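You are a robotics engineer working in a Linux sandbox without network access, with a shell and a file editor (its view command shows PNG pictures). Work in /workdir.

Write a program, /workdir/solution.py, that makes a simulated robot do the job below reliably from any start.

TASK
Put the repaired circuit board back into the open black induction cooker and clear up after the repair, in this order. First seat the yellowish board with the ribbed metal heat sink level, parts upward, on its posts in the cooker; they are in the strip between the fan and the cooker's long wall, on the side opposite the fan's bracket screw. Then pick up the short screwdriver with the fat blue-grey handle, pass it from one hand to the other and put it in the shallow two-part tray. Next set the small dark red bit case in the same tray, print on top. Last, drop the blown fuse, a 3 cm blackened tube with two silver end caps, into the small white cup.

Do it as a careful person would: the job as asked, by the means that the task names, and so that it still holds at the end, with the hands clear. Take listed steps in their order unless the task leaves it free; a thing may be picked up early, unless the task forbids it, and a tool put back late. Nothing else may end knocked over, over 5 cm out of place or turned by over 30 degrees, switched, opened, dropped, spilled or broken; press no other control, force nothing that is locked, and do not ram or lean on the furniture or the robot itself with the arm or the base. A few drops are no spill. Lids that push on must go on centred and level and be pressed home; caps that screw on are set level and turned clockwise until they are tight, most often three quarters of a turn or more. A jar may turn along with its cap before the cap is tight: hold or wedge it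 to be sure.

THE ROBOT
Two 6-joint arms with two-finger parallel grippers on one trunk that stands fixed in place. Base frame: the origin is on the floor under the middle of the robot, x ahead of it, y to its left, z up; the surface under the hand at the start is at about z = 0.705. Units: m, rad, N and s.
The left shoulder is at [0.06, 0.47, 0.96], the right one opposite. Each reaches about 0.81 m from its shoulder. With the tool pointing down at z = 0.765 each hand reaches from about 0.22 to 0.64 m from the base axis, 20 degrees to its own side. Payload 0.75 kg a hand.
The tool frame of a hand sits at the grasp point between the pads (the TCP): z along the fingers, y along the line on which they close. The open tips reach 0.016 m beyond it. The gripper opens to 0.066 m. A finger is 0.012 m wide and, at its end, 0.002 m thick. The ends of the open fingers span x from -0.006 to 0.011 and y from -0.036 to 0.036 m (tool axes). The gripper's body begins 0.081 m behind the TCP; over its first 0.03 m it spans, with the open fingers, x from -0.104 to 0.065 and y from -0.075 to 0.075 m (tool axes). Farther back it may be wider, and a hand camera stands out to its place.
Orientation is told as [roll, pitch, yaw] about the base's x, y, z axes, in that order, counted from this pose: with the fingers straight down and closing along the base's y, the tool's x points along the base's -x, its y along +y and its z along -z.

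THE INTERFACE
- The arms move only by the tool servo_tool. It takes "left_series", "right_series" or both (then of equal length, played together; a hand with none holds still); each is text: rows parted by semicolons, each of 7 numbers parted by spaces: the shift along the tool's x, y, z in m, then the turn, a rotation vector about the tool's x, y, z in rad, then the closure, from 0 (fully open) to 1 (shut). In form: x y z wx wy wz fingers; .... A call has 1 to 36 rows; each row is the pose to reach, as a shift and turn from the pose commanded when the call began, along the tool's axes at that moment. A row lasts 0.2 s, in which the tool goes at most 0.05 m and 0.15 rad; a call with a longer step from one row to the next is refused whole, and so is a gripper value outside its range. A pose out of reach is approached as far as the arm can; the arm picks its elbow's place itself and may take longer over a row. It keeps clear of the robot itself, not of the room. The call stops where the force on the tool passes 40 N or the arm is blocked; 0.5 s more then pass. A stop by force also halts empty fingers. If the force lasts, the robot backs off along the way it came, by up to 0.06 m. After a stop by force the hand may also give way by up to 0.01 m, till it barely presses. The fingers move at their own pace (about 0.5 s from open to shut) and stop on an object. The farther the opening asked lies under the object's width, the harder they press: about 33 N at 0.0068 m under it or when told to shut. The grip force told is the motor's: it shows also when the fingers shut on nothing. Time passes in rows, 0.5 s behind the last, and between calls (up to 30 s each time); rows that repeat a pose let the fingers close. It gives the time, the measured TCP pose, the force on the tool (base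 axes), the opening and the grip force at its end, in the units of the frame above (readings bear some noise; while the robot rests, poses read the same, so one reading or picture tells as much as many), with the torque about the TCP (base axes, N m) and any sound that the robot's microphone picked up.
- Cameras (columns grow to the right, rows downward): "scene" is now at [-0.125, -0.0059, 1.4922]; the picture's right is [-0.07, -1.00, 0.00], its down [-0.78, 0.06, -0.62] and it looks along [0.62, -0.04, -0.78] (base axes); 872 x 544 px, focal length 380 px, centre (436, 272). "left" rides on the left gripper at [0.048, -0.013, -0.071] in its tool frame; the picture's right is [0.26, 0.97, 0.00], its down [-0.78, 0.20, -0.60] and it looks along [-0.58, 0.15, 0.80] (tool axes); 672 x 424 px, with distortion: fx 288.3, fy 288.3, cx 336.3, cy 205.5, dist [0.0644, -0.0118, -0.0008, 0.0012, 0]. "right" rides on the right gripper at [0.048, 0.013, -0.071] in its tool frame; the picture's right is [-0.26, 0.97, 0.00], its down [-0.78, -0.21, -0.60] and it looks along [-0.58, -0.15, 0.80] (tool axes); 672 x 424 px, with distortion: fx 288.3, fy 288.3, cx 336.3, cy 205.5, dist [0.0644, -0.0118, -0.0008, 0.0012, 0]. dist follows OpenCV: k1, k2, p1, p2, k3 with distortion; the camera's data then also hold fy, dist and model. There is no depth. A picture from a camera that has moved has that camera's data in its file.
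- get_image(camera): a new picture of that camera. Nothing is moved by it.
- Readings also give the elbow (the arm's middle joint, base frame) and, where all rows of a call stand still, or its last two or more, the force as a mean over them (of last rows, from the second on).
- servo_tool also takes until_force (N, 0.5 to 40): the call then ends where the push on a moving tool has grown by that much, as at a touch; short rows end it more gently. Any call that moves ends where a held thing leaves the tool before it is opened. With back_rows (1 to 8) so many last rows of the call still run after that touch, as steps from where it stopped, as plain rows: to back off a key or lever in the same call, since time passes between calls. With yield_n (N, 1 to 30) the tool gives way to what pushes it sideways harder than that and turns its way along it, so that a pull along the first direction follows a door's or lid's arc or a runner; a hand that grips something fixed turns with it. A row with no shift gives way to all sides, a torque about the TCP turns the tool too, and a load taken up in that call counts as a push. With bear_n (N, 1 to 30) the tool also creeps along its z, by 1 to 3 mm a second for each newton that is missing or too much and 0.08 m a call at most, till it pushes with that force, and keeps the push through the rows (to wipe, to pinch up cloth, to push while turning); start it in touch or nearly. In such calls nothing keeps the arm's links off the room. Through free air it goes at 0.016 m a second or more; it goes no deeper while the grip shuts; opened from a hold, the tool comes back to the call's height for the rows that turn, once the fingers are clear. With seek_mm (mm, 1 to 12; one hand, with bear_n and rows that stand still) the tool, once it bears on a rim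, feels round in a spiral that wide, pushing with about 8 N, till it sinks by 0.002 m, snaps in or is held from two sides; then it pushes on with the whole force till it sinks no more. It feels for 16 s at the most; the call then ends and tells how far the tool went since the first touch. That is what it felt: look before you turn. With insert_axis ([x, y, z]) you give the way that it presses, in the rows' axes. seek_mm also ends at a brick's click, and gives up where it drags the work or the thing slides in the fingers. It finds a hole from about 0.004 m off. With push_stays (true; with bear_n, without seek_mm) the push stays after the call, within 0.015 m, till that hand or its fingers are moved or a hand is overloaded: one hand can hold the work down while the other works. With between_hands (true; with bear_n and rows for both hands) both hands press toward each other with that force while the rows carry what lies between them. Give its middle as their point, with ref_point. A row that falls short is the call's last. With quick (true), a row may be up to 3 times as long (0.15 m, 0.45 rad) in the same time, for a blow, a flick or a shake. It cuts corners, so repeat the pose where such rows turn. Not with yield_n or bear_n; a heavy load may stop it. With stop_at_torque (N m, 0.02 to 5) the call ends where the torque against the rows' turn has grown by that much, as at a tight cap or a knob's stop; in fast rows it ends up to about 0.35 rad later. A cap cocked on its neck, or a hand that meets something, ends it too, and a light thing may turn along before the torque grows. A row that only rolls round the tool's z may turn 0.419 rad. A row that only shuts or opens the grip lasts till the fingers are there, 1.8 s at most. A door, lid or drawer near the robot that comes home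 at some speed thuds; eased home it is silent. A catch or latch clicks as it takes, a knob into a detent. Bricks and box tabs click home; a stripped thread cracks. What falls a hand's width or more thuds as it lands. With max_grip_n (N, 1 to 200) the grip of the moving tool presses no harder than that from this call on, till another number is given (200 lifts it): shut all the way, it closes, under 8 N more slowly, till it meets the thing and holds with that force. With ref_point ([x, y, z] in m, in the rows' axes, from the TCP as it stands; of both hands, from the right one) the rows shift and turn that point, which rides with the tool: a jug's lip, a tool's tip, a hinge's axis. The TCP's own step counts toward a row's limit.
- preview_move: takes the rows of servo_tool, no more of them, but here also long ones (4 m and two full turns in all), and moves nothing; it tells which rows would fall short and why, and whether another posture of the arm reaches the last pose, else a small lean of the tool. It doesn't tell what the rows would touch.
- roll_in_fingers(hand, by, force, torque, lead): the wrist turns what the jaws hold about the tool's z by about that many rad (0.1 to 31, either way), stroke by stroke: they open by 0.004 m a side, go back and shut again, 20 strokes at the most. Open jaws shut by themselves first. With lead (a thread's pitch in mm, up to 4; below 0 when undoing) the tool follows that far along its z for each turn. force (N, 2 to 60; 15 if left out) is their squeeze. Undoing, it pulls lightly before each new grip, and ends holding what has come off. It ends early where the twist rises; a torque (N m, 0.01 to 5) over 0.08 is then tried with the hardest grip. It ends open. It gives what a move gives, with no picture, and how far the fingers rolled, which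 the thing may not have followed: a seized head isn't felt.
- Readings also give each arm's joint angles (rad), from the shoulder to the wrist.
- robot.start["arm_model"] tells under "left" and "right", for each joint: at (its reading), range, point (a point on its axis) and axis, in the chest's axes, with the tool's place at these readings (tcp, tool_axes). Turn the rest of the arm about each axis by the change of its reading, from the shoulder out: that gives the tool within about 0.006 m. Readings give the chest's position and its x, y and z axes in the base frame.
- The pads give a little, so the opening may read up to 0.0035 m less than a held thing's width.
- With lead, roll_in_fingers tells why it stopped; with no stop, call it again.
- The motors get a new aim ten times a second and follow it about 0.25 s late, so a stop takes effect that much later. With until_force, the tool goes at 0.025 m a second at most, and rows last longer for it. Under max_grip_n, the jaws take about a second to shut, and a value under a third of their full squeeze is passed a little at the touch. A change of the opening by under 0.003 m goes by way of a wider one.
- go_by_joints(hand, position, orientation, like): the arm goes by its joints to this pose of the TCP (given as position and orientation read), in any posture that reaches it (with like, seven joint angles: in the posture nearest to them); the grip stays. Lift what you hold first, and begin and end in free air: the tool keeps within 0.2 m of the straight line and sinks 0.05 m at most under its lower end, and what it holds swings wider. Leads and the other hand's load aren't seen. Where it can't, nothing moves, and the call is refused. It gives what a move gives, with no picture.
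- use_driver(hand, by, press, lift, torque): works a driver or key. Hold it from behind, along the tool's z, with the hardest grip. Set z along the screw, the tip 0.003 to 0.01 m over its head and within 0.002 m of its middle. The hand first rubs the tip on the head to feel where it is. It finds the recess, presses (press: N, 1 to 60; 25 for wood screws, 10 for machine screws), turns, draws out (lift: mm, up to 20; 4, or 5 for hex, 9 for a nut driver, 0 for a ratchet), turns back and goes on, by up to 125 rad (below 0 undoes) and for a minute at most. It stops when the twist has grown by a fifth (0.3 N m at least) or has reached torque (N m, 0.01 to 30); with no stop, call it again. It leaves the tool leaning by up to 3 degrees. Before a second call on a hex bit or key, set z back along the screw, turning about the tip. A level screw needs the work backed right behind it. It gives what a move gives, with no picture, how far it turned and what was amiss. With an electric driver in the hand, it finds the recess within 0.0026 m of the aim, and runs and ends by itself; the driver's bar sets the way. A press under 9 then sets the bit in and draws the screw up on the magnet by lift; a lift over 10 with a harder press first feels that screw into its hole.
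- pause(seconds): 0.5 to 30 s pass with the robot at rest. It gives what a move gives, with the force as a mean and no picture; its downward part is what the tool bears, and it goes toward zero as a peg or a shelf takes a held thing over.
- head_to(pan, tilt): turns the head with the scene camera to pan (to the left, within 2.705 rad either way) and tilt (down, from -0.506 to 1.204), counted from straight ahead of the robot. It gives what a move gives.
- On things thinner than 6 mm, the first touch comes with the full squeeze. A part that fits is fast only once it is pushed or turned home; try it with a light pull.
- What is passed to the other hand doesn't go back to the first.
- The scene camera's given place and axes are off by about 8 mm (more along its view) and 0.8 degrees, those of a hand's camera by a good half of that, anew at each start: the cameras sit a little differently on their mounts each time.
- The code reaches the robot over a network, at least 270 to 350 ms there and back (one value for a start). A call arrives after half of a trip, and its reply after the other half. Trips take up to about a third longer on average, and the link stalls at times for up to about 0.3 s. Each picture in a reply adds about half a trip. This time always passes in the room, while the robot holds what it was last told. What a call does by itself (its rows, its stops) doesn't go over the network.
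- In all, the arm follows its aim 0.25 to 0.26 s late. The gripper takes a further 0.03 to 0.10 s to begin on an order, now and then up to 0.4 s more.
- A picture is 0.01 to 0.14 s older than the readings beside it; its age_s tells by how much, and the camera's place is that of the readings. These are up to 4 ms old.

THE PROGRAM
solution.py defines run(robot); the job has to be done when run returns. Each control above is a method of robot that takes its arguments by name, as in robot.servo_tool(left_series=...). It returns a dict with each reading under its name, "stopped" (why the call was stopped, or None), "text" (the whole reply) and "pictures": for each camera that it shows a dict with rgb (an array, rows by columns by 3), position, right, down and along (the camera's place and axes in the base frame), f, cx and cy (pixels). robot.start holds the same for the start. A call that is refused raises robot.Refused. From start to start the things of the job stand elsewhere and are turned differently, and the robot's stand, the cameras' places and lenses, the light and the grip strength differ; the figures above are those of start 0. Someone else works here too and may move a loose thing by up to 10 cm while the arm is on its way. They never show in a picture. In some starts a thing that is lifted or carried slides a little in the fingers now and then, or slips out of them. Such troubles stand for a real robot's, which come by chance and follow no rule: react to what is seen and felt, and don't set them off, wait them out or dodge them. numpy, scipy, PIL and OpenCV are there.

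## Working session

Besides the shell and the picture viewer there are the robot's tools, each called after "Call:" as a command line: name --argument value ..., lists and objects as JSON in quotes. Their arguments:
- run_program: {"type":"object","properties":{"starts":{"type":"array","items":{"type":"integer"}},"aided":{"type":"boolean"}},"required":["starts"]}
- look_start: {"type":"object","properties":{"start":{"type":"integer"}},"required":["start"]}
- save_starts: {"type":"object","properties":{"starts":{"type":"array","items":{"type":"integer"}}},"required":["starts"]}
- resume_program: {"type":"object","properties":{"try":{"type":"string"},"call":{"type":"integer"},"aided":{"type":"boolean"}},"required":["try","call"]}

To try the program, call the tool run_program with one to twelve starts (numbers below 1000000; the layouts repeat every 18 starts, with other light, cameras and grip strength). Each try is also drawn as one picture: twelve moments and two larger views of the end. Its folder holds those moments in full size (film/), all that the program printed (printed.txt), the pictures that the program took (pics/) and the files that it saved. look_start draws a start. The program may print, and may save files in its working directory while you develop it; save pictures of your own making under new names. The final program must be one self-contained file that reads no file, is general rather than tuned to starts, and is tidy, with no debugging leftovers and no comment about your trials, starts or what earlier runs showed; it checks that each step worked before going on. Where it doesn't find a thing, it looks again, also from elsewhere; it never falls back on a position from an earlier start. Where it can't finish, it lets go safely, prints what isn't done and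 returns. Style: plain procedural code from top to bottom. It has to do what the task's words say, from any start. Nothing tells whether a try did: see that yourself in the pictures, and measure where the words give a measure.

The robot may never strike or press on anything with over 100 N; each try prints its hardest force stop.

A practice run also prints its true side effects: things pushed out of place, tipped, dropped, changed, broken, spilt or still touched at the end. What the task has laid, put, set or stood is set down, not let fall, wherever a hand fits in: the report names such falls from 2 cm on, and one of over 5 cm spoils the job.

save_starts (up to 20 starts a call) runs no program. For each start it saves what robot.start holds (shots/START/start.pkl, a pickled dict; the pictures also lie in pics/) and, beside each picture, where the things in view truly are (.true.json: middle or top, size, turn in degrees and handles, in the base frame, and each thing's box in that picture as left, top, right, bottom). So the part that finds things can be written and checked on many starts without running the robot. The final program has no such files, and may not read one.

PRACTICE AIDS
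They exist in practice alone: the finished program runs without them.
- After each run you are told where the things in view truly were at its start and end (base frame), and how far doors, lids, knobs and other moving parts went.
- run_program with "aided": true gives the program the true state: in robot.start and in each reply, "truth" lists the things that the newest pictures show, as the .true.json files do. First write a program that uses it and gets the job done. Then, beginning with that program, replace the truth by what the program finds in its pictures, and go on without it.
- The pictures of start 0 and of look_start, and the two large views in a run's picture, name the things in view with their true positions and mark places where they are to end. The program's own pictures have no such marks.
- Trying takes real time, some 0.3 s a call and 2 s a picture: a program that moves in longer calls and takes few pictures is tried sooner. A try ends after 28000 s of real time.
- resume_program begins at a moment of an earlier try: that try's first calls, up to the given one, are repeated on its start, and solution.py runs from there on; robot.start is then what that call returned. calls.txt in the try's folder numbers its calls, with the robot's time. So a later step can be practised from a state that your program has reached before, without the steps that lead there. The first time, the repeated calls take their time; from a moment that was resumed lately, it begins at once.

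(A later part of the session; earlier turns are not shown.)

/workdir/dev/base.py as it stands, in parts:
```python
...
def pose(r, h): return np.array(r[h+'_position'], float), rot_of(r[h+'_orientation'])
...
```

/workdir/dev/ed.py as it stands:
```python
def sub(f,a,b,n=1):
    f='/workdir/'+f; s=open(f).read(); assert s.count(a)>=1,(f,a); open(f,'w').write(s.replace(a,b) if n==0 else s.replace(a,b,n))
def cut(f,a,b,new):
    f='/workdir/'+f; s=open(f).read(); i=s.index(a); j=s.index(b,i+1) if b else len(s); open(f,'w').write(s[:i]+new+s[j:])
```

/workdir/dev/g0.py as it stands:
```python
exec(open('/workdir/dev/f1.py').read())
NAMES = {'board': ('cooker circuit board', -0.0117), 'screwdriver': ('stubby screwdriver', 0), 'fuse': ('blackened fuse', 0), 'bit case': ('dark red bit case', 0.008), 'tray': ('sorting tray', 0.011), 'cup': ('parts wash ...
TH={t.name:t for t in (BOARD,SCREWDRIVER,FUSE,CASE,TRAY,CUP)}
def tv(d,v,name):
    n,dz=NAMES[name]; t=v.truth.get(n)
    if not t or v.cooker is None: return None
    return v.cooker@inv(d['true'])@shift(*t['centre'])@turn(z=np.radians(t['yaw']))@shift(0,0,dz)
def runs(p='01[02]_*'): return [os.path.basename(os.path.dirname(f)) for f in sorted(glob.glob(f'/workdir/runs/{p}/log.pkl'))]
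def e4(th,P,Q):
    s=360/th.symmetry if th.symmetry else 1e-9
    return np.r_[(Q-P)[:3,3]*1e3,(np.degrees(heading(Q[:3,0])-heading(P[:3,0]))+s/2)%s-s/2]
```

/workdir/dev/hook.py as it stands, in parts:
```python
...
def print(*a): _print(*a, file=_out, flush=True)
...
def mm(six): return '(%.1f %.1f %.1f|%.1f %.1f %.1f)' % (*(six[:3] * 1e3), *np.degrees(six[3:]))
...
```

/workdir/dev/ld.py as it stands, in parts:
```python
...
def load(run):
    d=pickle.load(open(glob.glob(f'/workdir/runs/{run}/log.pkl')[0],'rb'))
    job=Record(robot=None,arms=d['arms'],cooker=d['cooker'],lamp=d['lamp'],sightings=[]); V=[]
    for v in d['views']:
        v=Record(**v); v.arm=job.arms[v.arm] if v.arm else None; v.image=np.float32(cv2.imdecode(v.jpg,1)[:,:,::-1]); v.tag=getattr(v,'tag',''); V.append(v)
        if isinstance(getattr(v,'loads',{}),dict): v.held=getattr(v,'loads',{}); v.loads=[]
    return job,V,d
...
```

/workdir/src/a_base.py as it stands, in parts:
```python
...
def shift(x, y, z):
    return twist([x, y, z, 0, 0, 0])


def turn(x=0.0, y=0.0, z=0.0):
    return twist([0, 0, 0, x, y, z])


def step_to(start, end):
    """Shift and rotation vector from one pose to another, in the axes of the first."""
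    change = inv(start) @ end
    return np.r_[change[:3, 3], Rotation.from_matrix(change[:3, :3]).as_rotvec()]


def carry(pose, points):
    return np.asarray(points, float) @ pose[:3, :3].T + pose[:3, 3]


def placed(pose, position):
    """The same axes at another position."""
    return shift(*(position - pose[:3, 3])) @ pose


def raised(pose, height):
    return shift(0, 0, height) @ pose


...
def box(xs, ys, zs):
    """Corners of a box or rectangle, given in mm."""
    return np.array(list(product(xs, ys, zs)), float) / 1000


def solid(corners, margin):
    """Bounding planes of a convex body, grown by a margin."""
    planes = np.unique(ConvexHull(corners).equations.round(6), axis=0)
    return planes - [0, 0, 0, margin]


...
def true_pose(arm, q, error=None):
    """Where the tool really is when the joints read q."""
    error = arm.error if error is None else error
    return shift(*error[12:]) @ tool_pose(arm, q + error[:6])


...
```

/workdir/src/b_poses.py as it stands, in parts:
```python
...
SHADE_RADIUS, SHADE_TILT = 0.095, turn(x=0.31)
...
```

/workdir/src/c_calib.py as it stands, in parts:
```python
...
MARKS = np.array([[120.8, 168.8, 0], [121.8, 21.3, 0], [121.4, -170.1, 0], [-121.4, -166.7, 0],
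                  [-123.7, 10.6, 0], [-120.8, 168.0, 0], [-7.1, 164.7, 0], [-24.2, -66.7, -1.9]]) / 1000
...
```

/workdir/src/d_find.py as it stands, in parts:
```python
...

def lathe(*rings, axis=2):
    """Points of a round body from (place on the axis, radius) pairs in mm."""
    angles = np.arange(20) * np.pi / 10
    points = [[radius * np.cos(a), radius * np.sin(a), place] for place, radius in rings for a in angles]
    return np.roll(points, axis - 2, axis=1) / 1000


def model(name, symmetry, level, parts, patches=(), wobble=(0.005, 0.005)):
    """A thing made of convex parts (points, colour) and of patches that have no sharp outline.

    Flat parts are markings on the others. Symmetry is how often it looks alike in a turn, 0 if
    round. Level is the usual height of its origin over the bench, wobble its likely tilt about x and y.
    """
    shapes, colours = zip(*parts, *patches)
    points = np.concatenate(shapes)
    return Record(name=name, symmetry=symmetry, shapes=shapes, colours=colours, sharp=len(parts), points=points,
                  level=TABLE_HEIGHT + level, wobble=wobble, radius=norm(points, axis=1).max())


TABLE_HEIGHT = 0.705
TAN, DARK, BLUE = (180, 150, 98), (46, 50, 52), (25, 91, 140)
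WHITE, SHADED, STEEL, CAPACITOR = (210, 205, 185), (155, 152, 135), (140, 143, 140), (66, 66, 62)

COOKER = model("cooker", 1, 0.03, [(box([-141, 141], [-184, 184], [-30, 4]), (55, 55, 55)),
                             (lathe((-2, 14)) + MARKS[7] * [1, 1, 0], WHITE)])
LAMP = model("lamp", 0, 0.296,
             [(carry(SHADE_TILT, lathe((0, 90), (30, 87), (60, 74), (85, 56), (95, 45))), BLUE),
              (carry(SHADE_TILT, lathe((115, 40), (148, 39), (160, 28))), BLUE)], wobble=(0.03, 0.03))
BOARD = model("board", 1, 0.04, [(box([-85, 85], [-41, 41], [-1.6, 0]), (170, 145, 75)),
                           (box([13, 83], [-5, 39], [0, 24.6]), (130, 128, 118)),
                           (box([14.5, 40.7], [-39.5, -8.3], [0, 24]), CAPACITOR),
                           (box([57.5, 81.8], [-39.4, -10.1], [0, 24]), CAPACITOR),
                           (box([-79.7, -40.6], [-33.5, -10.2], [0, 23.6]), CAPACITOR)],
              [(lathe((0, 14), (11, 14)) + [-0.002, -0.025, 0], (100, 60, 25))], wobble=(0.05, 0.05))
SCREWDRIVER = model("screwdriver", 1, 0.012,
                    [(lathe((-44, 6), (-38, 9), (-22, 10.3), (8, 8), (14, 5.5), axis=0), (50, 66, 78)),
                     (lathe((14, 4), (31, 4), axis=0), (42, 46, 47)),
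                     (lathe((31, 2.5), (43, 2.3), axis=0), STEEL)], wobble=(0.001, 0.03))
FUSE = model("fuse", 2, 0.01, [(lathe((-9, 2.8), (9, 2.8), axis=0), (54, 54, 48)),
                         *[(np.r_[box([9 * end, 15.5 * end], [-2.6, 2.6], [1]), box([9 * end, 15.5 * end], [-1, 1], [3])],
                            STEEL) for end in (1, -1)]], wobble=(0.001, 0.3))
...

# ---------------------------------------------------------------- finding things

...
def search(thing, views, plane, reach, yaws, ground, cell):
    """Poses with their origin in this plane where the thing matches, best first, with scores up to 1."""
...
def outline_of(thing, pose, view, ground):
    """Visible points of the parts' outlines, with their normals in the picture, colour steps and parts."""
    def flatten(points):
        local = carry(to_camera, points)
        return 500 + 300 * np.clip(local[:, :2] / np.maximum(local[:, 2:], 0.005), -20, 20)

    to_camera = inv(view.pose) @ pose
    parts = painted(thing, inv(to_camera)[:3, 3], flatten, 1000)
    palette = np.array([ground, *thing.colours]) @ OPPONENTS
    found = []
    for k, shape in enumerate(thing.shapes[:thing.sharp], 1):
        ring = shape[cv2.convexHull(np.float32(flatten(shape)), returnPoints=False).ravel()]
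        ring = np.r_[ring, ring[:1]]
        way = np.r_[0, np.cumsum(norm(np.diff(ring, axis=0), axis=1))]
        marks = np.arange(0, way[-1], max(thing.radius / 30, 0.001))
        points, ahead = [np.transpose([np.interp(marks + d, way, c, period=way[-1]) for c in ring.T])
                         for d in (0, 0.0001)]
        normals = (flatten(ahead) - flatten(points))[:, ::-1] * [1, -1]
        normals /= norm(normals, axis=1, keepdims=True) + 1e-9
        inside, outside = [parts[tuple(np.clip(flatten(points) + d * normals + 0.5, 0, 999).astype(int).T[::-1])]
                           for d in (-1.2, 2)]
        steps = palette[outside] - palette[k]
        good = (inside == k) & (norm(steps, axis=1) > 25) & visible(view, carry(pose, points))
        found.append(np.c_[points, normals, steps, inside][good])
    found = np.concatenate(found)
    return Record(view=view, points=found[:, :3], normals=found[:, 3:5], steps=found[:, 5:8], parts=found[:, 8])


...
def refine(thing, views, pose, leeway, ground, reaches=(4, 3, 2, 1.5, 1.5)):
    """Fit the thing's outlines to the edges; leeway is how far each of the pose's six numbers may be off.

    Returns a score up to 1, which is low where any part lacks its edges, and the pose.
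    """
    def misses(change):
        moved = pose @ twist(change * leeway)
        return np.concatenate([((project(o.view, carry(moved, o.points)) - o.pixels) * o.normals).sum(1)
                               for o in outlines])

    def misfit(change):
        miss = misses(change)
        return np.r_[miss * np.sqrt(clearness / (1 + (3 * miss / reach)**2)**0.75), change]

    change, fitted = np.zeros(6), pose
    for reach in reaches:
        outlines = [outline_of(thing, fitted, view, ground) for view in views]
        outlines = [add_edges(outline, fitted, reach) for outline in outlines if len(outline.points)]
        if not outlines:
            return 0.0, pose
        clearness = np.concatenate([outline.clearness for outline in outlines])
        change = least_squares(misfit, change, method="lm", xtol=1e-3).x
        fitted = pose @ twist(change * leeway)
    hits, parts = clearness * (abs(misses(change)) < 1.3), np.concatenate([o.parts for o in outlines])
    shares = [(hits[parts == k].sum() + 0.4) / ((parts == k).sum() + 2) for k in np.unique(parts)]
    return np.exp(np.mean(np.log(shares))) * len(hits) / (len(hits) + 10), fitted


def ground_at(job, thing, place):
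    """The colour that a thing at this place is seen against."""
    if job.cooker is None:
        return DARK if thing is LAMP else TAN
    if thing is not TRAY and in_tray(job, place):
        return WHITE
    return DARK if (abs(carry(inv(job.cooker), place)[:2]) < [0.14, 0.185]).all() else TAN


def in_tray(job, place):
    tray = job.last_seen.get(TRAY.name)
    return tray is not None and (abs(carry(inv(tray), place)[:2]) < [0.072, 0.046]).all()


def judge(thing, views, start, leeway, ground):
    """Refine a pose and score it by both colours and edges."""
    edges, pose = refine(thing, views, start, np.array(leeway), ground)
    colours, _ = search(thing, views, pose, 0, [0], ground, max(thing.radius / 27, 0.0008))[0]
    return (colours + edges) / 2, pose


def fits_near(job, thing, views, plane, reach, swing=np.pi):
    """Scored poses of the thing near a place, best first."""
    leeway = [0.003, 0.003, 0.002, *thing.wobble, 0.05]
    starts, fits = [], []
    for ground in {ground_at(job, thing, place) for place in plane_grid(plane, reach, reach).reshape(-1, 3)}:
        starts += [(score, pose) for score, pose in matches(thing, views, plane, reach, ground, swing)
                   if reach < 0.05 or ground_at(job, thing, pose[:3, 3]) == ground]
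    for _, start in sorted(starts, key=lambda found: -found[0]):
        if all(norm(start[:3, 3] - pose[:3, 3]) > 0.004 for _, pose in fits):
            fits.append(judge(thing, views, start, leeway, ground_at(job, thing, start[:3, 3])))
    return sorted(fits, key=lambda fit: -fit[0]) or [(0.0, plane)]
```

View /workdir/dev/v.png

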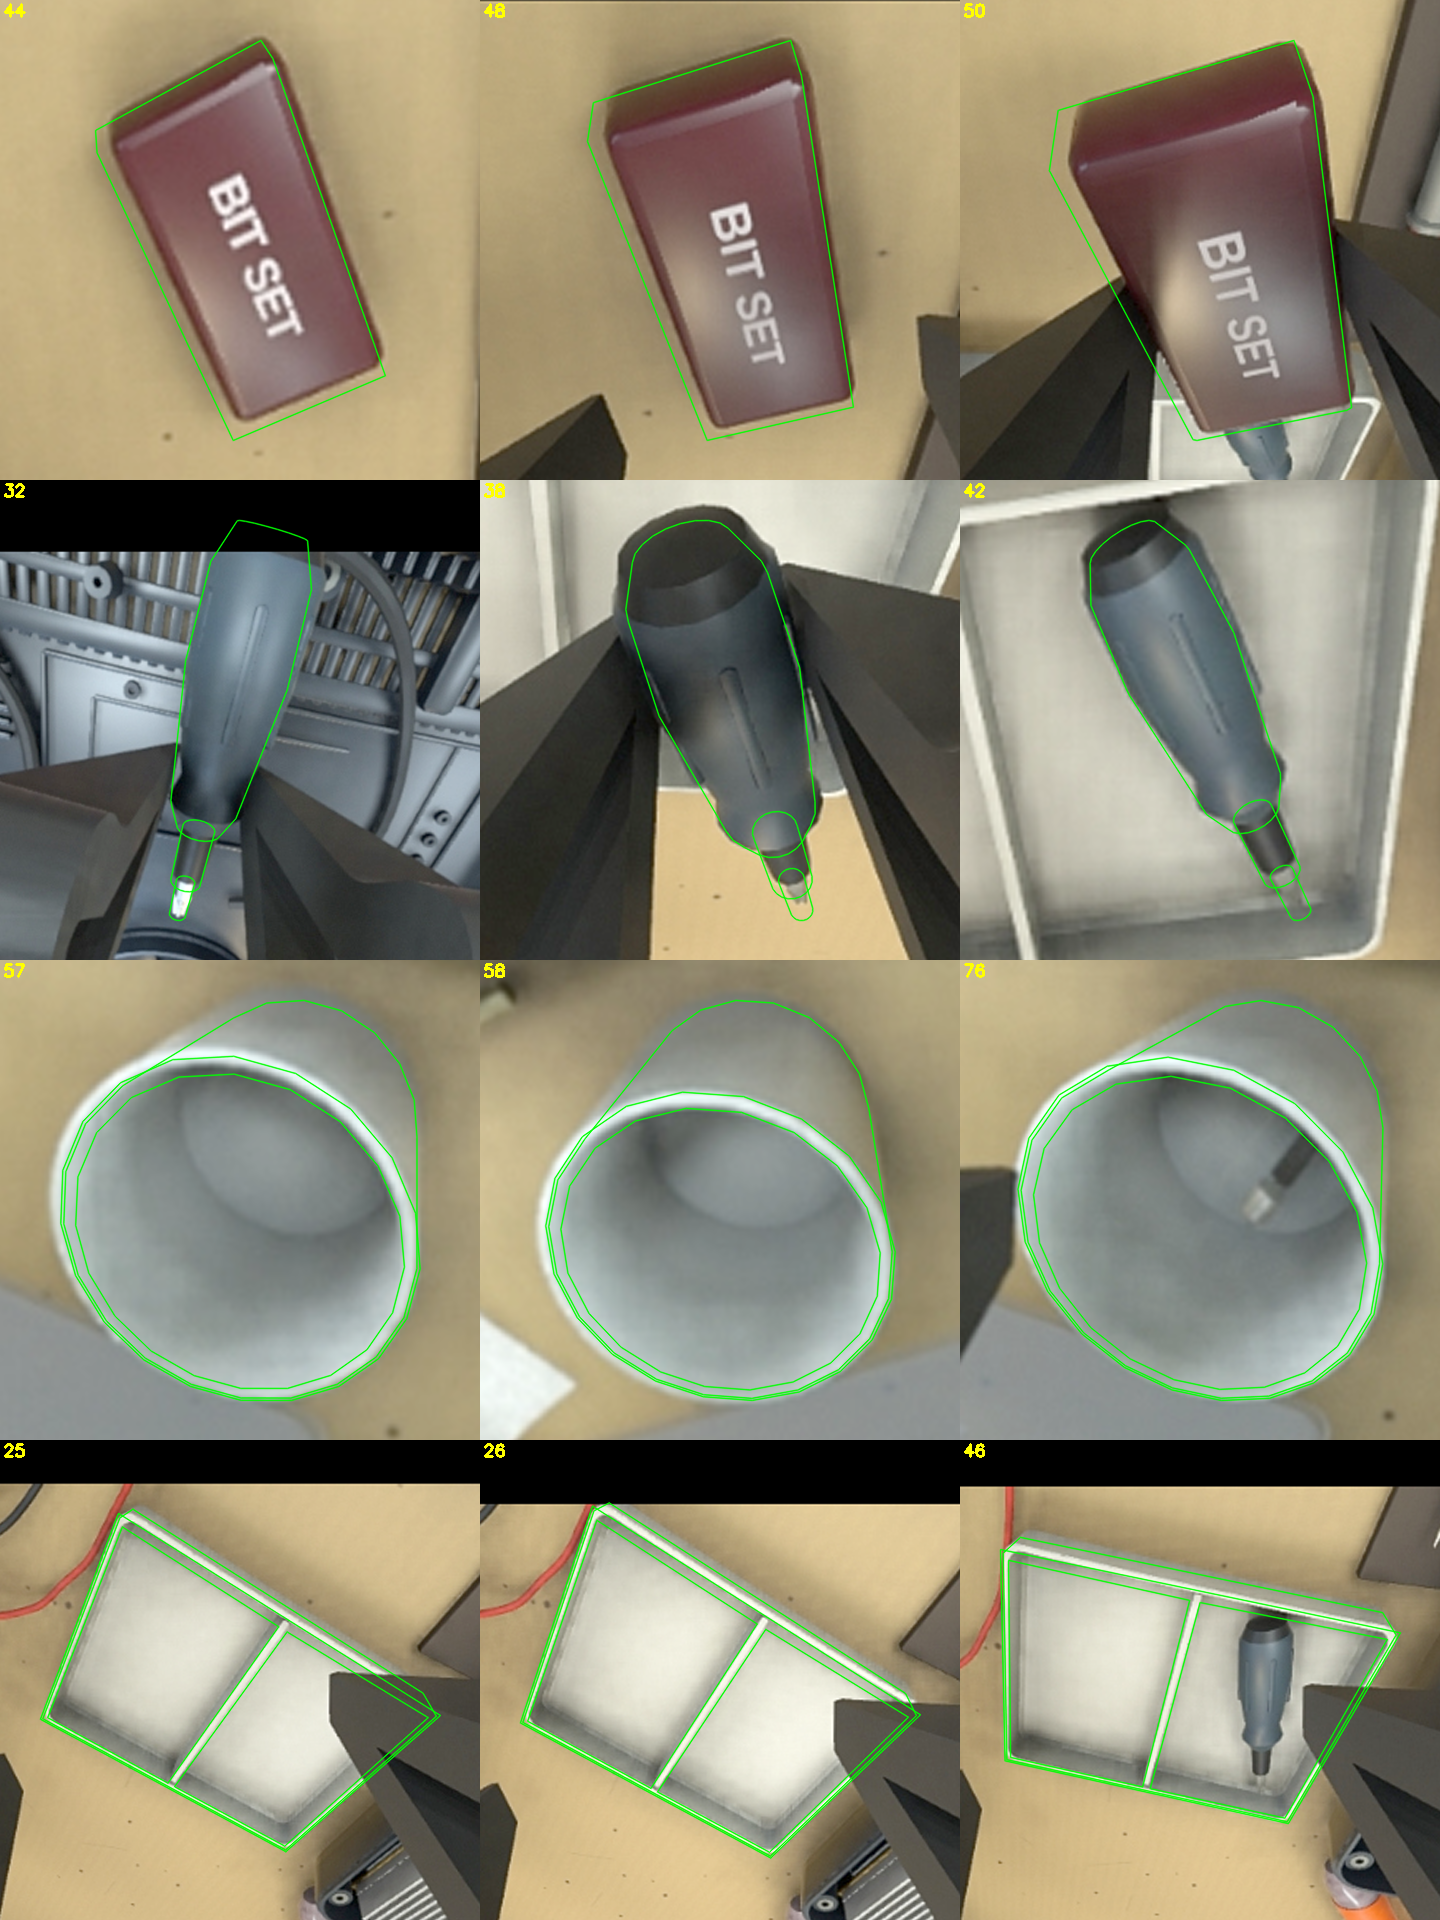

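```bash
cd /workdir; cp -r src src_old; cat > /tmp/e.py <<'E'
exec(open('/workdir/dev/ed.py').read())
cut('src/d_find.py','def lathe(','# ---------------------------------------------------------------- finding things','''def lathe(*rings, axis=2):
    """Points of a round body from (place on the axis, radius) pairs in mm."""
    angles = np.arange(20) * np.pi / 10
    points = [[radius * np.cos(a), radius * np.sin(a), place] for place, radius in rings for a in angles]
    return np.roll(points, axis - 2, axis=1) / 1000


def model(name, symmetry, level, parts, patches=(), wobble=(0.005, 0.005)):
    """A thing made of convex parts (points, colour) and of patches that have no sharp outline.

    Flat parts are markings on the others. Symmetry is how often it looks alike in a turn, 0 if
    round. Level is the usual height of its origin over the bench, wobble its likely tilt about x and y.
    """
    shapes, colours = zip(*parts, *patches)
    points = np.concatenate(shapes)
    return Record(name=name, symmetry=symmetry, shapes=shapes, colours=colours, sharp=len(parts), points=points,
                  level=TABLE_HEIGHT + level, wobble=wobble, radius=norm(points, axis=1).max())


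TABLE_HEIGHT = 0.705
TAN, DARK, BLUE, GREY_BLUE = (180, 150, 98), (46, 50, 52), (25, 91, 140), (50, 66, 78)
WHITE, SHADED, STEEL, CAPACITOR = (210, 205, 185), (155, 152, 135), (140, 143, 140), (66, 66, 62)

COOKER = model("cooker", 1, 0.03,
               [(box([-141, 141], [-184, 184], [-30, 4]), (55, 55, 55)),
                (lathe((-2, 14)) + MARKS[7] * [1, 1, 0], WHITE)])
LAMP = model("lamp", 0, 0.296,
             [(carry(SHADE_TILT, lathe((0, 90), (30, 87), (60, 74), (85, 56), (95, 45))), BLUE),
              (carry(SHADE_TILT, lathe((115, 40), (148, 39), (160, 28))), BLUE)], wobble=(0.03, 0.03))
BOARD = model("board", 1, 0.04,
              [(box([-85, 85], [-41, 41], [-1.6, 0]), (170, 145, 75)),
               (box([13, 83], [-5, 39], [0, 24.6]), (130, 128, 118)),
               (box([14.5, 40.7], [-39.5, -8.3], [0, 24]), CAPACITOR),
               (box([57.5, 81.8], [-39.4, -10.1], [0, 24]), CAPACITOR),
               (box([-79.7, -40.6], [-33.5, -10.2], [0, 23.6]), CAPACITOR)],
              [(lathe((0, 14), (11, 14)) + [-0.002, -0.025, 0], (100, 60, 25))], wobble=(0.05, 0.05))
SCREWDRIVER = model("screwdriver", 1, 0.012,
                    [(lathe((-44, 7), (-39.5, 9.8), (-30, 10.2), (-15, 10), (8, 7.8), (14, 5.5), axis=0), GREY_BLUE),
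                     (lathe((14, 3.8), (30, 3.6), axis=0), (42, 46, 47)),
                     (lathe((30, 2.5), (39, 2.3), (44, 1), axis=0), STEEL)], wobble=(0.001, 0.06))
FUSE = model("fuse", 2, 0.01,
             [(lathe((-9, 2.8), (9, 2.8), axis=0), (54, 54, 48)),
              *[(np.r_[box([9, 15.5], [-2.6, 2.6], [1]), box([9, 15.5], [-1, 1], [3])] * [end, 1, 1], STEEL)
                for end in (1, -1)]], wobble=(0.001, 0.3))
CASE = model("bit case", 2, 0.016,
             [(np.r_[box([-29.5, 29.5], [-14.5, 14.5], [-13, -3]), box([-28, 28], [-13, 13], [-15.8, -0.2])],
               (90, 45, 48))],
             [(box([-15, 15], [-3.5, 3.5], [0]), (160, 130, 128))], wobble=(0.02, 0.02))
TRAY = model("tray", 2, 0.022,
             [(box([-74.5, 74.5], [-49.5, 49.5], [-22, 0]), SHADED), (box([-75, 75], [-50, 50], [0]), WHITE),
              *[(box([1.2, 72.7], [-47.7, 47.7], [0]) * [side, 1, 1], SHADED) for side in (1, -1)]],
             [(box([12, 62], [-36, 36], [-8]) * [side, 1, 1], WHITE) for side in (1, -1)])
CUP = model("cup", 0, 0.05,
            [(lathe((-50, 23), (0, 29.8)), (120, 125, 118)), (lathe((0, 30.2)), WHITE),
             (lathe((0, 28)), (130, 138, 130))])


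''')
cut('src/d_find.py','def ground_at','def in_tray','''def ground_at(job, thing, place):
    """The colour that a thing at this place is seen against."""
    if thing is not TRAY and in_tray(job, place):
        return WHITE
    in_cooker = (abs(carry(inv(job.cooker), place)[:2]) < [0.14, 0.185]).all()
    return DARK if thing is LAMP or in_cooker and thing is not COOKER else TAN


''')
E
python /tmp/e.py; cat > dev/g3.py <<'E'
exec(open('/workdir/dev/g0.py').read())
import collections
S=collections.defaultdict(list); names=sys.argv[1].split(',')
for r in runs():
    job,V,d=load(r)
    for n in d['notes']:
        if n[0]!='fit' or not any(k in n[1] for k in names) or len(n[2])!=2: continue
        _,name,vs,plane,reach,F,_=n; P=tv(d,V[vs[-1]],name); th=TH[name]
        if P is None or norm(e4(th,P,F[0][1])[:2])>12: continue
        job.cooker=V[vs[-1]].cooker; T=tv(d,V[vs[-1]],'tray'); job.last_seen={} if T is None else {'tray':T}
        s,Q=fits_near(job,th,[V[k] for k in vs],placed(plane,np.r_[plane[:2,3],P[2,3]]),0.006,0.2)[0]
        S[name,'tray' if in_tray(job,P[:3,3]) else ''].append([s,*e4(th,P,Q)])
for k in sorted(S):
    a=np.array(S[k]); print(k,len(a),'score',np.percentile(a[:,0],[0,10,50]),'mean',a[:,1:].mean(0).round(1),'sd',a[:,1:].std(0).round(1))
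E
timeout 550 python dev/g3.py case,tray,cup,screw
```

```text
('bit case', '') 9 score [0.31 0.56 0.78] mean [-1.5  0.6  0.7 -0.4] sd [1.2 0.7 0.5 0.5]
('bit case', 'tray') 4 score [0.53 0.54 0.64] mean [-1.6  0.3 -0.8 -0.3] sd [0.7 0.4 0.9 0.2]
('cup', '') 14 score [0.52 0.52 0.55] mean [ 0.2 -1.  -0.3  0. ] sd [0.3 0.2 0.7 0. ]
('screwdriver', '') 8 score [0.47 0.55 0.6 ] mean [ 0.8 -0.2 -1.  -0.8] sd [0.3 0.4 0.8 0.7]
('screwdriver', 'tray') 7 score [0.51 0.53 0.61] mean [-2.   0.2  0.7 -0.1] sd [0.4 0.5 0.3 0.2]
('tray', 'tray') 21 score [0.27 0.55 0.72] mean [-1.5  0.1 -0.8 -0.2] sd [1.4 0.3 0.4 0.2]
```

```bash
cd /workdir; cat >> dev/g0.py <<'E'
def hand_at(job,v,h): return true_pose(job.arms[h],v.state[h][0],v.errors[h])
def masked(job,v):
    w=Record(**vars(v)); w.blockers=list(v.blockers)+[solid(carry(hand_at(job,v,h)@p,TH[n].points),0.003) for h,(n,p) in v.held.items()]; return w
def halved(view):
    return Record(**{**vars(view), "image": cv2.resize(view.image, None, fx=0.5, fy=0.5, interpolation=cv2.INTER_AREA), "focal": view.focal / 2, "centre": (view.centre - 0.5) / 2})
E
cat > dev/g4.py <<'E'
exec(open('/workdir/dev/g0.py').read())
import collections
rng=np.random.default_rng(0)
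def conf(job,th,view,pose):
    ground=ground_at(job,th,pose[:3,3]); out=[]
    start=search(th,[view],pose,0.005,[0],ground,max(th.radius/27,0.0008))[0][1]
    for st in (pose,start):
        e,p=refine(th,[view],st,np.array([0.003,0.003,1e-4,1e-3,1e-3,0.02]),ground)
        c=search(th,[view],p,0,[0],ground,max(th.radius/27,0.0008))[0][0]; out.append((e,c,p))
    return max(out,key=lambda o:o[0]+o[1])
S=collections.defaultdict(list); Fa=collections.defaultdict(list)
for r in runs():
    job,V,d=load(r); last=-9
    for n in d['notes']:
        if n[0]!='fit' or n[1] not in NAMES or n[4]!=0.008: continue
        _,name,vs,plane,reach,F,_=n; v=V[vs[0]]; th=TH[name]; P=tv(d,v,name); second=last==vs[0]-1; last=vs[0]
        if P is None or second or norm(e4(th,P,plane)[:2])>12: continue
        job.cooker=v.cooker; T=tv(d,v,'tray'); job.last_seen={} if T is None else {'tray':T}
        v=masked(job,v); plane=placed(plane,np.r_[plane[:2,3],P[2,3]])
        if sys.argv[1]=='h' and th is not FUSE: v=halved(v)
        e,c,Q=conf(job,th,v,plane); S[name].append([e,c,*e4(th,P,Q)])
        for k in range(4):
            a=rng.uniform(0,6.3); rr=rng.uniform(0.015,0.08)
            Fa[name].append(conf(job,th,v,shift(rr*np.cos(a),rr*np.sin(a),0)@plane)[:2])
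for k in sorted(S):
    a=np.array(S[k]); f=np.array(Fa[k]); print(k,len(a),'edges',np.sort(a[:,0])[:6],'col',np.sort(a[:,1])[:6],'mean',a[:,2:].mean(0).round(1),'sd',a[:,2:].std(0).round(1)); print('    false edges',np.sort(f[:,0])[::-1][:5],'col',np.sort(f[:,1])[::-1][:5],'mean',np.sort(f.mean(1))[::-1][:4],'true mean',np.sort(a[:,:2].mean(1))[:5])
E
(timeout 550 python dev/g4.py f > /tmp/f.txt &  timeout 550 python dev/g4.py h > /tmp/h.txt; wait); cat /tmp/f.txt; echo; cat /tmp/h.txt
```

```text
bit case 8 edges [0.59 0.62 0.64 0.73 0.74 0.77] col [0.51 0.52 0.65 0.66 0.67 0.69] mean [-1.6  0.9  0.  -0.2] sd [0.4 0.5 0.  0.2]
    false edges [0.48 0.23 0.21 0.21 0.17] col [0.31 0.18 0.16 0.12 0.07] mean [0.4  0.15 0.15 0.14] true mean [0.56 0.64 0.68 0.68 0.7 ]
board 8 edges [0.21 0.26 0.32 0.41 0.45 0.45] col [0.49 0.5  0.53 0.57 0.58 0.65] mean [ 0.3  0.3  0.  -0.4] sd [0.6 0.3 0.  0.1]
    false edges [0.25 0.21 0.19 0.16 0.16] col [0.37 0.32 0.26 0.24 0.23] mean [0.25 0.21 0.17 0.17] true mean [0.37 0.38 0.48 0.49 0.53]
cup 4 edges [0.22 0.41 0.51 0.62] col [0.27 0.58 0.67 0.7 ] mean [ 0.5 -1.  -0.   0. ] sd [0.3 0.3 0.  0. ]
    false edges [0.06 0.03 0.03 0.03 0.03] col [0.24 0.17 0.05 0.04 0.04] mean [0.13 0.1  0.05 0.04] true mean [0.34 0.46 0.54 0.64]
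fuse 12 edges [0.41 0.43 0.44 0.47 0.53 0.53] col [0.2  0.27 0.34 0.37 0.37 0.4 ] mean [ 0.3 -0.1 -0.  -1.1] sd [0.4 0.4 0.1 1.7]
    false edges [0.68 0.58 0.38 0.29 0.21] col [0.4  0.4  0.37 0.36 0.28] mean [0.54 0.49 0.33 0.21] true mean [0.33 0.4  0.43 0.46 0.5 ]
screwdriver 8 edges [0.54 0.55 0.59 0.62 0.62 0.63] col [0.47 0.49 0.5  0.52 0.54 0.55] mean [ 0.7  0.3 -0.  -0.5] sd [0.6 0.3 0.  0.6]
    false edges [0.43 0.41 0.4  0.35 0.35] col [0.4  0.23 0.2  0.11 0.09] mean [0.26 0.24 0.22 0.21] true mean [0.53 0.54 0.55 0.56 0.57]
tray 16 edges [0.27 0.34 0.36 0.4  0.41 0.43] col [0.2  0.22 0.23 0.26 0.27 0.29] mean [-1.9  0.4 -0.  -0.4] sd [0.8 0.7 0.  0.6]
    false edges [0.61 0.56 0.48 0.39 0.36] col [0.43 0.42 0.3  0.23 0.23] mean [0.39 0.36 0.35 0.33] true mean [0.23 0.3  0.31 0.33 0.35]

bit case 8 edges [0.72 0.76 0.83 0.85 0.85 0.89] col [0.51 0.51 0.65 0.66 0.66 0.69] mean [-1.7  1.   0.  -0.3] sd [0.4 0.5 0.  0.3]
    false edges [0.59 0.58 0.36 0.27 0.26] col [0.4  0.39 0.17 0.13 0.08] mean [0.49 0.49 0.22 0.2 ] true mean [0.62 0.7  0.72 0.76 0.78]
board 8 edges [0.44 0.48 0.49 0.55 0.56 0.65] col [0.48 0.49 0.53 0.57 0.58 0.65] mean [0.7 0.1 0.  0.1] sd [1.  0.4 0.  0.6]
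    false edges [0.28 0.28 0.27 0.27 0.25] col [0.42 0.32 0.24 0.22 0.22] mean [0.33 0.23 0.21 0.21] true mean [0.48 0.48 0.58 0.59 0.6 ]
cup 4 edges [0.45 0.68 0.76 0.81] col [0.25 0.56 0.66 0.69] mean [ 0.4 -1.2 -0.  -0. ] sd [0.4 0.3 0.  0. ]
    false edges [0.1  0.08 0.07 0.06 0.06] col [0.25 0.23 0.19 0.05 0.04] mean [0.18 0.14 0.13 0.06] true mean [0.46 0.57 0.66 0.74]
fuse 12 edges [0.41 0.43 0.44 0.47 0.53 0.53] col [0.2  0.27 0.34 0.37 0.37 0.4 ] mean [ 0.3 -0.1 -0.  -1.1] sd [0.4 0.4 0.1 1.7]
    false edges [0.68 0.58 0.38 0.29 0.21] col [0.4  0.4  0.37 0.36 0.28] mean [0.54 0.49 0.33 0.21] true mean [0.33 0.4  0.43 0.46 0.5 ]
screwdriver 8 edges [0.66 0.68 0.68 0.69 0.69 0.7 ] col [0.47 0.49 0.5  0.54 0.55 0.56] mean [ 0.9  0.4 -0.  -0.6] sd [0.6 0.4 0.  0.2]
    false edges [0.6  0.51 0.49 0.49 0.46] col [0.39 0.38 0.25 0.24 0.2 ] mean [0.35 0.29 0.29 0.27] true mean [0.58 0.59 0.6  0.62 0.62]
tray 16 edges [0.48 0.59 0.64 0.67 0.72 0.75] col [0.21 0.21 0.23 0.26 0.27 0.29] mean [-1.8  0.3 -0.  -0.2] sd [0.8 0.6 0.  0.5]
    false edges [0.87 0.72 0.72 0.69 0.66] col [0.44 0.42 0.4  0.25 0.24] mean [0.64 0.58 0.56 0.45] true mean [0.34 0.4  0.43 0.48 0.49]
```

```bash
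cd /workdir; cat > /tmp/e.py <<'E'
exec(open('/workdir/dev/ed.py').read())
sub('src/d_find.py','''    hits, parts = clearness * (abs(misses(change)) < 1.3), np.concatenate([o.parts for o in outlines])
    shares = [(hits[parts == k].sum() + 0.4) / ((parts == k).sum() + 2) for k in np.unique(parts)]
    return np.exp(np.mean(np.log(shares))) * len(hits) / (len(hits) + 10), fitted
''','''    hits, parts = clearness * (abs(misses(change)) < 1.3), np.concatenate([o.parts for o in outlines])
    shares = [(hits[parts == k].sum() + 0.4) / ((parts == k).sum() + 2) for k in np.unique(parts)]
    lengthwise = np.concatenate([o.lengthwise for o in outlines])
    ways = [(hits[way].sum() + 0.8) / (way.sum() + 2) for way in (lengthwise, ~lengthwise)]
    global LAST; LAST = min(ways)
    return np.exp(np.mean(np.log(shares))) * len(hits) / (len(hits) + 10), fitted
''')
sub('src/d_find.py',"found.append(np.c_[points, normals, steps, inside][good])","found.append(np.c_[points, normals, steps, inside, abs(ahead - points).argmax(1)][good])")
sub('src/d_find.py',"parts=found[:, 8])","parts=found[:, 8],\n                  lengthwise=found[:, 9] == 0)")
sub('dev/g4.py',"out.append((e,c,p))","out.append((e,LAST,p))")
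E
python /tmp/e.py; (timeout 550 python dev/g4.py f > /tmp/f.txt &  timeout 550 python dev/g4.py h > /tmp/h.txt; wait); cat /tmp/f.txt; echo; cat /tmp/h.txt
```

```text
bit case 8 edges [0.59 0.62 0.64 0.73 0.74 0.77] col [0.4  0.45 0.48 0.53 0.64 0.68] mean [-1.6  0.9  0.  -0.2] sd [0.4 0.5 0.  0.2]
    false edges [0.48 0.24 0.21 0.21 0.17] col [0.18 0.15 0.14 0.14 0.11] mean [0.26 0.2  0.15 0.14] true mean [0.51 0.52 0.61 0.64 0.65]
board 8 edges [0.21 0.26 0.32 0.41 0.45 0.45] col [0.31 0.36 0.4  0.41 0.49 0.49] mean [ 0.3  0.3  0.  -0.4] sd [0.6 0.3 0.  0.1]
    false edges [0.25 0.21 0.19 0.16 0.16] col [0.28 0.21 0.18 0.16 0.16] mean [0.27 0.21 0.17 0.15] true mean [0.26 0.31 0.41 0.43 0.45]
cup 4 edges [0.22 0.41 0.51 0.62] col [0.41 0.55 0.56 0.67] mean [ 0.5 -1.  -0.   0. ] sd [0.3 0.3 0.  0. ]
    false edges [0.06 0.03 0.03 0.03 0.03] col [0.55 0.55 0.1  0.06 0.05] mean [0.27 0.27 0.06 0.05] true mean [0.31 0.49 0.53 0.65]
fuse 12 edges [0.41 0.43 0.44 0.47 0.53 0.53] col [0.45 0.5  0.51 0.62 0.68 0.74] mean [ 0.3 -0.1 -0.  -1.1] sd [0.4 0.4 0.1 1.7]
    false edges [0.68 0.58 0.38 0.29 0.21] col [0.91 0.91 0.87 0.87 0.83] mean [0.8  0.6  0.46 0.44] true mean [0.43 0.47 0.48 0.59 0.63]
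screwdriver 8 edges [0.54 0.55 0.59 0.62 0.62 0.63] col [0.43 0.5  0.51 0.54 0.55 0.57] mean [ 0.7  0.3 -0.  -0.5] sd [0.6 0.3 0.  0.6]
    false edges [0.43 0.41 0.4  0.35 0.35] col [0.48 0.43 0.39 0.38 0.38] mean [0.45 0.42 0.4  0.36] true mean [0.49 0.53 0.55 0.58 0.59]
tray 16 edges [0.27 0.33 0.34 0.36 0.41 0.43] col [0.39 0.47 0.52 0.57 0.58 0.58] mean [-1.9  0.4 -0.  -0.3] sd [0.8 0.6 0.  0.5]
    false edges [0.61 0.56 0.48 0.39 0.36] col [0.66 0.33 0.22 0.21 0.18] mean [0.64 0.34 0.3  0.26] true mean [0.37 0.41 0.42 0.45 0.5 ]

bit case 8 edges [0.72 0.76 0.83 0.85 0.85 0.89] col [0.53 0.75 0.76 0.78 0.89 0.89] mean [-1.7  1.   0.  -0.3] sd [0.4 0.5 0.  0.3]
    false edges [0.59 0.58 0.36 0.27 0.26] col [0.33 0.32 0.25 0.24 0.22] mean [0.42 0.38 0.34 0.3 ] true mean [0.64 0.74 0.8  0.8  0.87]
board 8 edges [0.44 0.48 0.49 0.49 0.55 0.65] col [0.49 0.52 0.62 0.62 0.64 0.67] mean [ 0.5  0.2  0.  -0.1] sd [0.8 0.3 0.  0.4]
    false edges [0.28 0.28 0.27 0.27 0.25] col [0.36 0.3  0.29 0.27 0.24] mean [0.31 0.29 0.28 0.25] true mean [0.46 0.5  0.55 0.57 0.59]
cup 4 edges [0.45 0.68 0.76 0.81] col [0.56 0.64 0.73 0.89] mean [ 0.4 -1.2 -0.  -0. ] sd [0.4 0.3 0.  0. ]
    false edges [0.11 0.1  0.07 0.06 0.06] col [0.89 0.56 0.56 0.1  0.09] mean [0.45 0.28 0.28 0.1 ] true mean [0.55 0.66 0.7  0.85]
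fuse 12 edges [0.41 0.43 0.44 0.47 0.53 0.53] col [0.45 0.5  0.51 0.62 0.68 0.74] mean [ 0.3 -0.1 -0.  -1.1] sd [0.4 0.4 0.1 1.7]
    false edges [0.68 0.58 0.38 0.29 0.21] col [0.91 0.91 0.87 0.87 0.83] mean [0.8  0.6  0.46 0.44] true mean [0.43 0.47 0.48 0.59 0.63]
screwdriver 8 edges [0.66 0.68 0.68 0.69 0.69 0.7 ] col [0.64 0.67 0.71 0.72 0.73 0.74] mean [ 0.9  0.4 -0.  -0.6] sd [0.6 0.4 0.  0.2]
    false edges [0.6  0.51 0.49 0.49 0.46] col [0.64 0.6  0.57 0.47 0.45] mean [0.62 0.54 0.53 0.45] true mean [0.65 0.67 0.7  0.7  0.71]
tray 16 edges [0.48 0.59 0.64 0.67 0.72 0.75] col [0.52 0.6  0.64 0.67 0.74 0.81] mean [-1.8  0.3 -0.  -0.2] sd [0.8 0.6 0.  0.5]
    false edges [0.87 0.72 0.72 0.69 0.66] col [0.93 0.77 0.45 0.35 0.33] mean [0.9  0.72 0.53 0.51] true mean [0.54 0.58 0.62 0.71 0.75]
```

```bash
cd /workdir; cat > /tmp/e.py <<'E'
exec(open('/workdir/dev/ed.py').read())
sub('src/d_find.py','''    ways = [(hits[way].sum() + 0.8) / (way.sum() + 2) for way in (lengthwise, ~lengthwise)]
    global LAST; LAST = min(ways)
    return np.exp(np.mean(np.log(shares))) * len(hits) / (len(hits) + 10), fitted
''','''    ways = [(hits[way].sum() + 0.8) / (way.sum() + 2) for way in (lengthwise, ~lengthwise)]
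    return min(np.exp(np.mean(np.log(shares))) * len(hits) / (len(hits) + 10), *ways), fitted
''')
sub('src/d_find.py','which is low where any part lacks its edges,','which is low where a part or a direction lacks its edges,')
cut('src/d_find.py','def judge(','def fits_near','''def look_distance(thing):
    return 0.17 + 0.6 * thing.radius


def from_afar(view, thing, pose):
    """A close view, shrunk to the scale of an ordinary look."""
    scale = min(norm(pose[:3, 3] - view.pose[:3, 3]) / look_distance(thing), 1)
    image = cv2.resize(view.image, None, fx=scale, fy=scale, interpolation=cv2.INTER_AREA)
    return Record(image=image, pose=view.pose, focal=view.focal * scale, centre=(view.centre + 0.5) * scale - 0.5,
                  distortion=view.distortion, blockers=view.blockers)


def judge(thing, views, start, leeway, ground):
    """Refine a pose and score it by both colours and edges."""
    views = [from_afar(view, thing, start) for view in views]
    edges, pose = refine(thing, views, start, np.array(leeway), ground)
    colours, _ = search(thing, views, pose, 0, [0], ground, max(thing.radius / 27, 0.0008))[0]
    return (colours + edges) / 2, pose


''')
E
python /tmp/e.py; cat > dev/g5.py <<'E'
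exec(open('/workdir/dev/g0.py').read())
rng=np.random.default_rng(0)
def feel(th,view,hand,lp,grounds):
    closing=abs(lp[1,:3]); leeway=np.r_[0.003-0.002*closing,0.015+0.06*closing]; fits=[]
    for sink,pivot,g in product([0,0.005],[0,-0.14,0.14,-0.28,0.28],grounds):
        s,p=judge(th,[view],raised(hand@turn(y=pivot),-sink)@lp,leeway,g); fits.append((s-0.1*abs(pivot)-4*sink,p,g,s))
    return max(fits,key=lambda f:f[0])
name=sys.argv[1]; th=TH[name]
for r in eval(sys.argv[2]):
    job,V,d=load(r); o=r[4:]+'\n'
    for v in V:
        if not v.arm or v.arm.name not in v.held or v.held[v.arm.name][0]!=name: continue
        P=tv(d,v,name); hand=hand_at(job,v,v.arm.name); lp=v.held[v.arm.name][1]
        if P is None: continue
        v.blockers=v.blockers[len(getattr(v,'load_solids',[])):]
        t=time.time(); _,Q,g,s=feel(th,v,hand,lp,[DARK] if th is BOARD else [DARK,TAN])
        c=shift(0,0,-NAMES[name][1]); f=lambda Q: '%5.1f %5.1f %5.1f'%tuple(((P@c)-(Q@c))[:3,3]@hand[:3,:3]*1e3)
        o+='  v%d %s %.2f %s before %s after %s pitch %.1f (true tilt %d) %.1fs\n'%(v.n,v.arm.name[0],s,'D' if g==DARK else 'T',f(hand@lp),f(Q),np.degrees(step_to(hand@lp,Q)[3:]@lp[1,:3]),v.truth[NAMES[name][0]]['tilt'],time.time()-t)
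    print(o,end='',flush=True)
E
(timeout 550 python dev/g5.py board "['012_start112','012_start114','012_start119']" > /tmp/f.txt &  timeout 550 python dev/g5.py screwdriver "['012_start116','012_start119','012_start112']" > /tmp/h.txt; wait); cat /tmp/f.txt; echo; cat /tmp/h.txt
```

```text
start112
  v19 r 0.63 D before   2.5  -0.6   5.7 after  -1.1   0.1   1.6 pitch 1.4 (true tilt 0) 3.6s
  v20 r 0.63 D before   3.0  -0.6   5.0 after  -0.1   0.1   1.1 pitch -0.8 (true tilt 1) 3.8s
  v21 r 0.56 D before   2.2  -0.2   5.5 after  -1.1  -0.7   1.0 pitch 2.4 (true tilt 4) 4.0s
  v22 r 0.65 D before   0.1   0.1   3.7 after  -0.7  -0.3   1.0 pitch 4.8 (true tilt 4) 3.4s
start114
  v19 r 0.55 D before   4.0  -1.1   3.4 after   0.4  -0.7   0.5 pitch 0.7 (true tilt 0) 3.6s
  v20 r 0.55 D before   3.0  -0.7   4.2 after   0.9  -0.3   0.4 pitch 4.4 (true tilt 3) 3.7s
  v21 r 0.56 D before   0.7  -0.3   1.9 after   0.4  -1.0   0.8 pitch 1.4 (true tilt 1) 3.2s
  v22 r 0.55 D before   0.3  -1.3  -0.2 after   0.2  -1.0   0.3 pitch 0.0 (true tilt 1) 3.3s
start119
  v19 r 0.51 D before   0.1   0.4   3.7 after  -0.4   0.4   1.3 pitch -0.1 (true tilt 1) 3.4s
  v20 r 0.53 D before  -0.7   0.7   1.6 after  -0.3   0.4   1.5 pitch -0.7 (true tilt 1) 3.8s
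  v21 r 0.52 D before  -0.3   0.4   1.3 after  -0.5   0.4   1.2 pitch 0.9 (true tilt 0) 4.3s
  v22 r 0.54 D before  -0.3  -0.0   0.8 after  -0.2   0.2   0.5 pitch 0.4 (true tilt 0) 3.7s

start116
  v31 l 0.47 D before   0.8   0.4  -2.4 after  -0.2   0.2  -0.6 pitch -0.9 (true tilt 5) 6.0s
  v32 l 0.45 D before  -0.2   0.3  -2.5 after  -0.6  -0.8  -1.0 pitch -2.9 (true tilt 2) 6.9s
  v34 l 0.59 T before  -1.1  -1.9  -0.5 after  -2.1  -1.8   2.0 pitch -5.8 (true tilt 64) 6.5s
  v36 l 0.53 T before  -0.7  -1.5  -0.3 after  -0.8  -2.2  -0.1 pitch -11.5 (true tilt 64) 7.1s
  v37 r 0.26 D before  -0.3   1.0  -0.9 after  -1.1   0.4  -1.2 pitch 1.1 (true tilt 64) 7.5s
  v38 r 0.71 T before  -2.0  -0.1  -1.2 after  -2.5  -0.4   1.4 pitch 2.5 (true tilt 131) 6.9s
  v39 r 0.53 T before  -2.6   1.8  -0.9 after  -2.0   0.2   0.7 pitch 2.0 (true tilt 131) 7.0s
  v40 r 0.28 T before  -1.1   0.7  -0.7 after  -1.8  -0.3   1.9 pitch 3.4 (true tilt 131) 7.3s
start119
  v31 l 0.39 D before   2.8  -0.3  -0.1 after   0.1  -0.3  -0.7 pitch -13.0 (true tilt 3) 5.9s
  v32 l 0.39 D before   2.8  -0.8  -0.6 after   1.1  -1.0  -4.6 pitch -1.5 (true tilt 21) 5.8s
  v34 l 0.39 D before   4.7   0.2   2.2 after   1.0   0.5  -1.4 pitch -1.6 (true tilt 68) 5.8s
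  v36 l 0.38 D before   4.3   0.5   1.6 after   1.0   0.7  -1.9 pitch -1.7 (true tilt 68) 6.1s
  v37 r 0.21 D before   1.5   1.4  -0.9 after  -2.0   1.3  -3.3 pitch 7.7 (true tilt 66) 5.3s
  v38 r 0.48 T before   1.3  -2.4   0.8 after  -0.9  -1.9   1.4 pitch 1.8 (true tilt 139) 5.8s
  v39 r 0.44 T before   0.7  -1.8   1.4 after  -1.9  -1.5   2.4 pitch 3.0 (true tilt 140) 5.6s
  v40 r 0.33 T before   0.8  -1.7   1.1 after  -0.1  -0.8   1.4 pitch 3.7 (true tilt 140) 6.5s
start112
  v31 l 0.39 D before  -0.5  -0.9   0.6 after  -0.4  -0.1   3.1 pitch 7.7 (true tilt 3) 5.7s
  v32 l 0.40 D before  -0.0  -0.6  -0.2 after  -0.3  -2.0  -1.8 pitch -0.3 (true tilt 1) 5.6s
  v34 l 0.38 D before   0.4  -0.2   0.9 after   5.0  -0.8  -1.9 pitch -12.9 (true tilt 66) 6.1s
  v36 l 0.42 D before  -0.1  -0.8   0.1 after   4.4  -1.2  -4.3 pitch -6.4 (true tilt 66) 5.7s
  v37 r 0.21 D before   0.5   0.4  -1.9 after  -1.6   0.3  -4.2 pitch 6.9 (true tilt 65) 6.0s
  v38 r 0.25 T before   7.0   2.4  14.0 after   7.9   2.2   7.5 pitch 17.8 (true tilt 94) 6.1s
  v39 r 0.33 T before   7.3  -1.5  12.4 after   5.9  -1.0   8.2 pitch 16.3 (true tilt 133) 5.8s
  v40 r 0.20 D before   7.5  -0.4  13.5 after   5.7   0.0   7.8 pitch 16.7 (true tilt 132) 6.0s
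  v41 r 0.13 D before   8.9  -0.9  13.4 after   6.2  -0.2  11.5 pitch 10.1 (true tilt 135) 6.6s
  v42 r 0.36 T before   8.3  -0.4  12.4 after   9.1  -0.3  16.0 pitch 2.8 (true tilt 136) 6.3s
  v43 r 0.32 T before   9.7  -2.0  12.6 after   1.0  -1.2  -1.0 pitch 19.6 (true tilt 123) 5.9s
  v44 r 0.22 D before   9.7  -0.9  14.4 after   4.9  -1.0   1.7 pitch 17.3 (true tilt 134) 6.1s
  v45 r 0.35 T before   9.6  -0.5  13.1 after   9.8  -0.5  15.1 pitch 3.3 (true tilt 123) 5.7s
  v46 r 0.40 T before   8.8   0.0  13.2 after   7.1   0.2   8.6 pitch 18.0 (true tilt 151) 6.4s
  v47 r 0.26 T before   8.1  -2.4  14.3 after   8.1  -2.2  14.9 pitch -0.0 (true tilt 124) 6.2s
  v48 r 0.20 D before   6.8  -1.8  13.4 after   3.9  -1.8   2.4 pitch 14.8 (true tilt 125) 6.5s
  v49 r 0.28 D before   8.3   0.0  14.1 after   2.8  -0.5   2.1 pitch 22.4 (true tilt 148) 5.6s
  v50 r 0.13 T before   8.7  -1.8  14.3 after   5.1  -1.6  13.7 pitch 1.7 (true tilt 132) 7.1s
  v51 r 0.15 D before   7.9  -1.1  13.9 after   7.3  -0.5  15.0 pitch 2.5 (true tilt 132) 6.8s
  v52 r 0.15 D before   8.3  -0.3  13.9 after   5.6   0.8  11.5 pitch 8.9 (true tilt 133) 6.0s
  v53 r 0.32 T before   9.3   0.1  13.3 after   9.3   0.3  15.9 pitch 2.9 (true tilt 136) 6.6s
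  v54 r 0.27 T before  10.2  -1.0  13.2 after   8.3  -1.8   5.7 pitch 16.0 (true tilt 124) 5.3s
  v55 r 0.16 D before   8.4  -0.6  13.5 after   5.6  -0.5   8.8 pitch -0.0 (true tilt 127) 6.0s
  v56 r 0.31 T before   9.8   0.7  12.9 after  11.0   1.6  11.1 pitch 4.6 (true tilt 127) 6.0s
  v57 r 0.43 T before   8.6   0.8  13.9 after   6.5   0.9   9.1 pitch 17.6 (true tilt 145) 6.2s
  v58 r 0.32 T before  10.3  -1.9  14.6 after   8.6  -1.3  17.2 pitch 3.8 (true tilt 124) 6.3s
  v59 r 0.10 D before   8.1  -1.2  14.4 after   4.9  -0.3  18.8 pitch -6.4 (true tilt 124) 5.6s
  v60 r 0.15 D before   7.7  -1.1  14.4 after   8.2  -0.7  19.2 pitch -8.5 (true tilt 148) 6.2s
```

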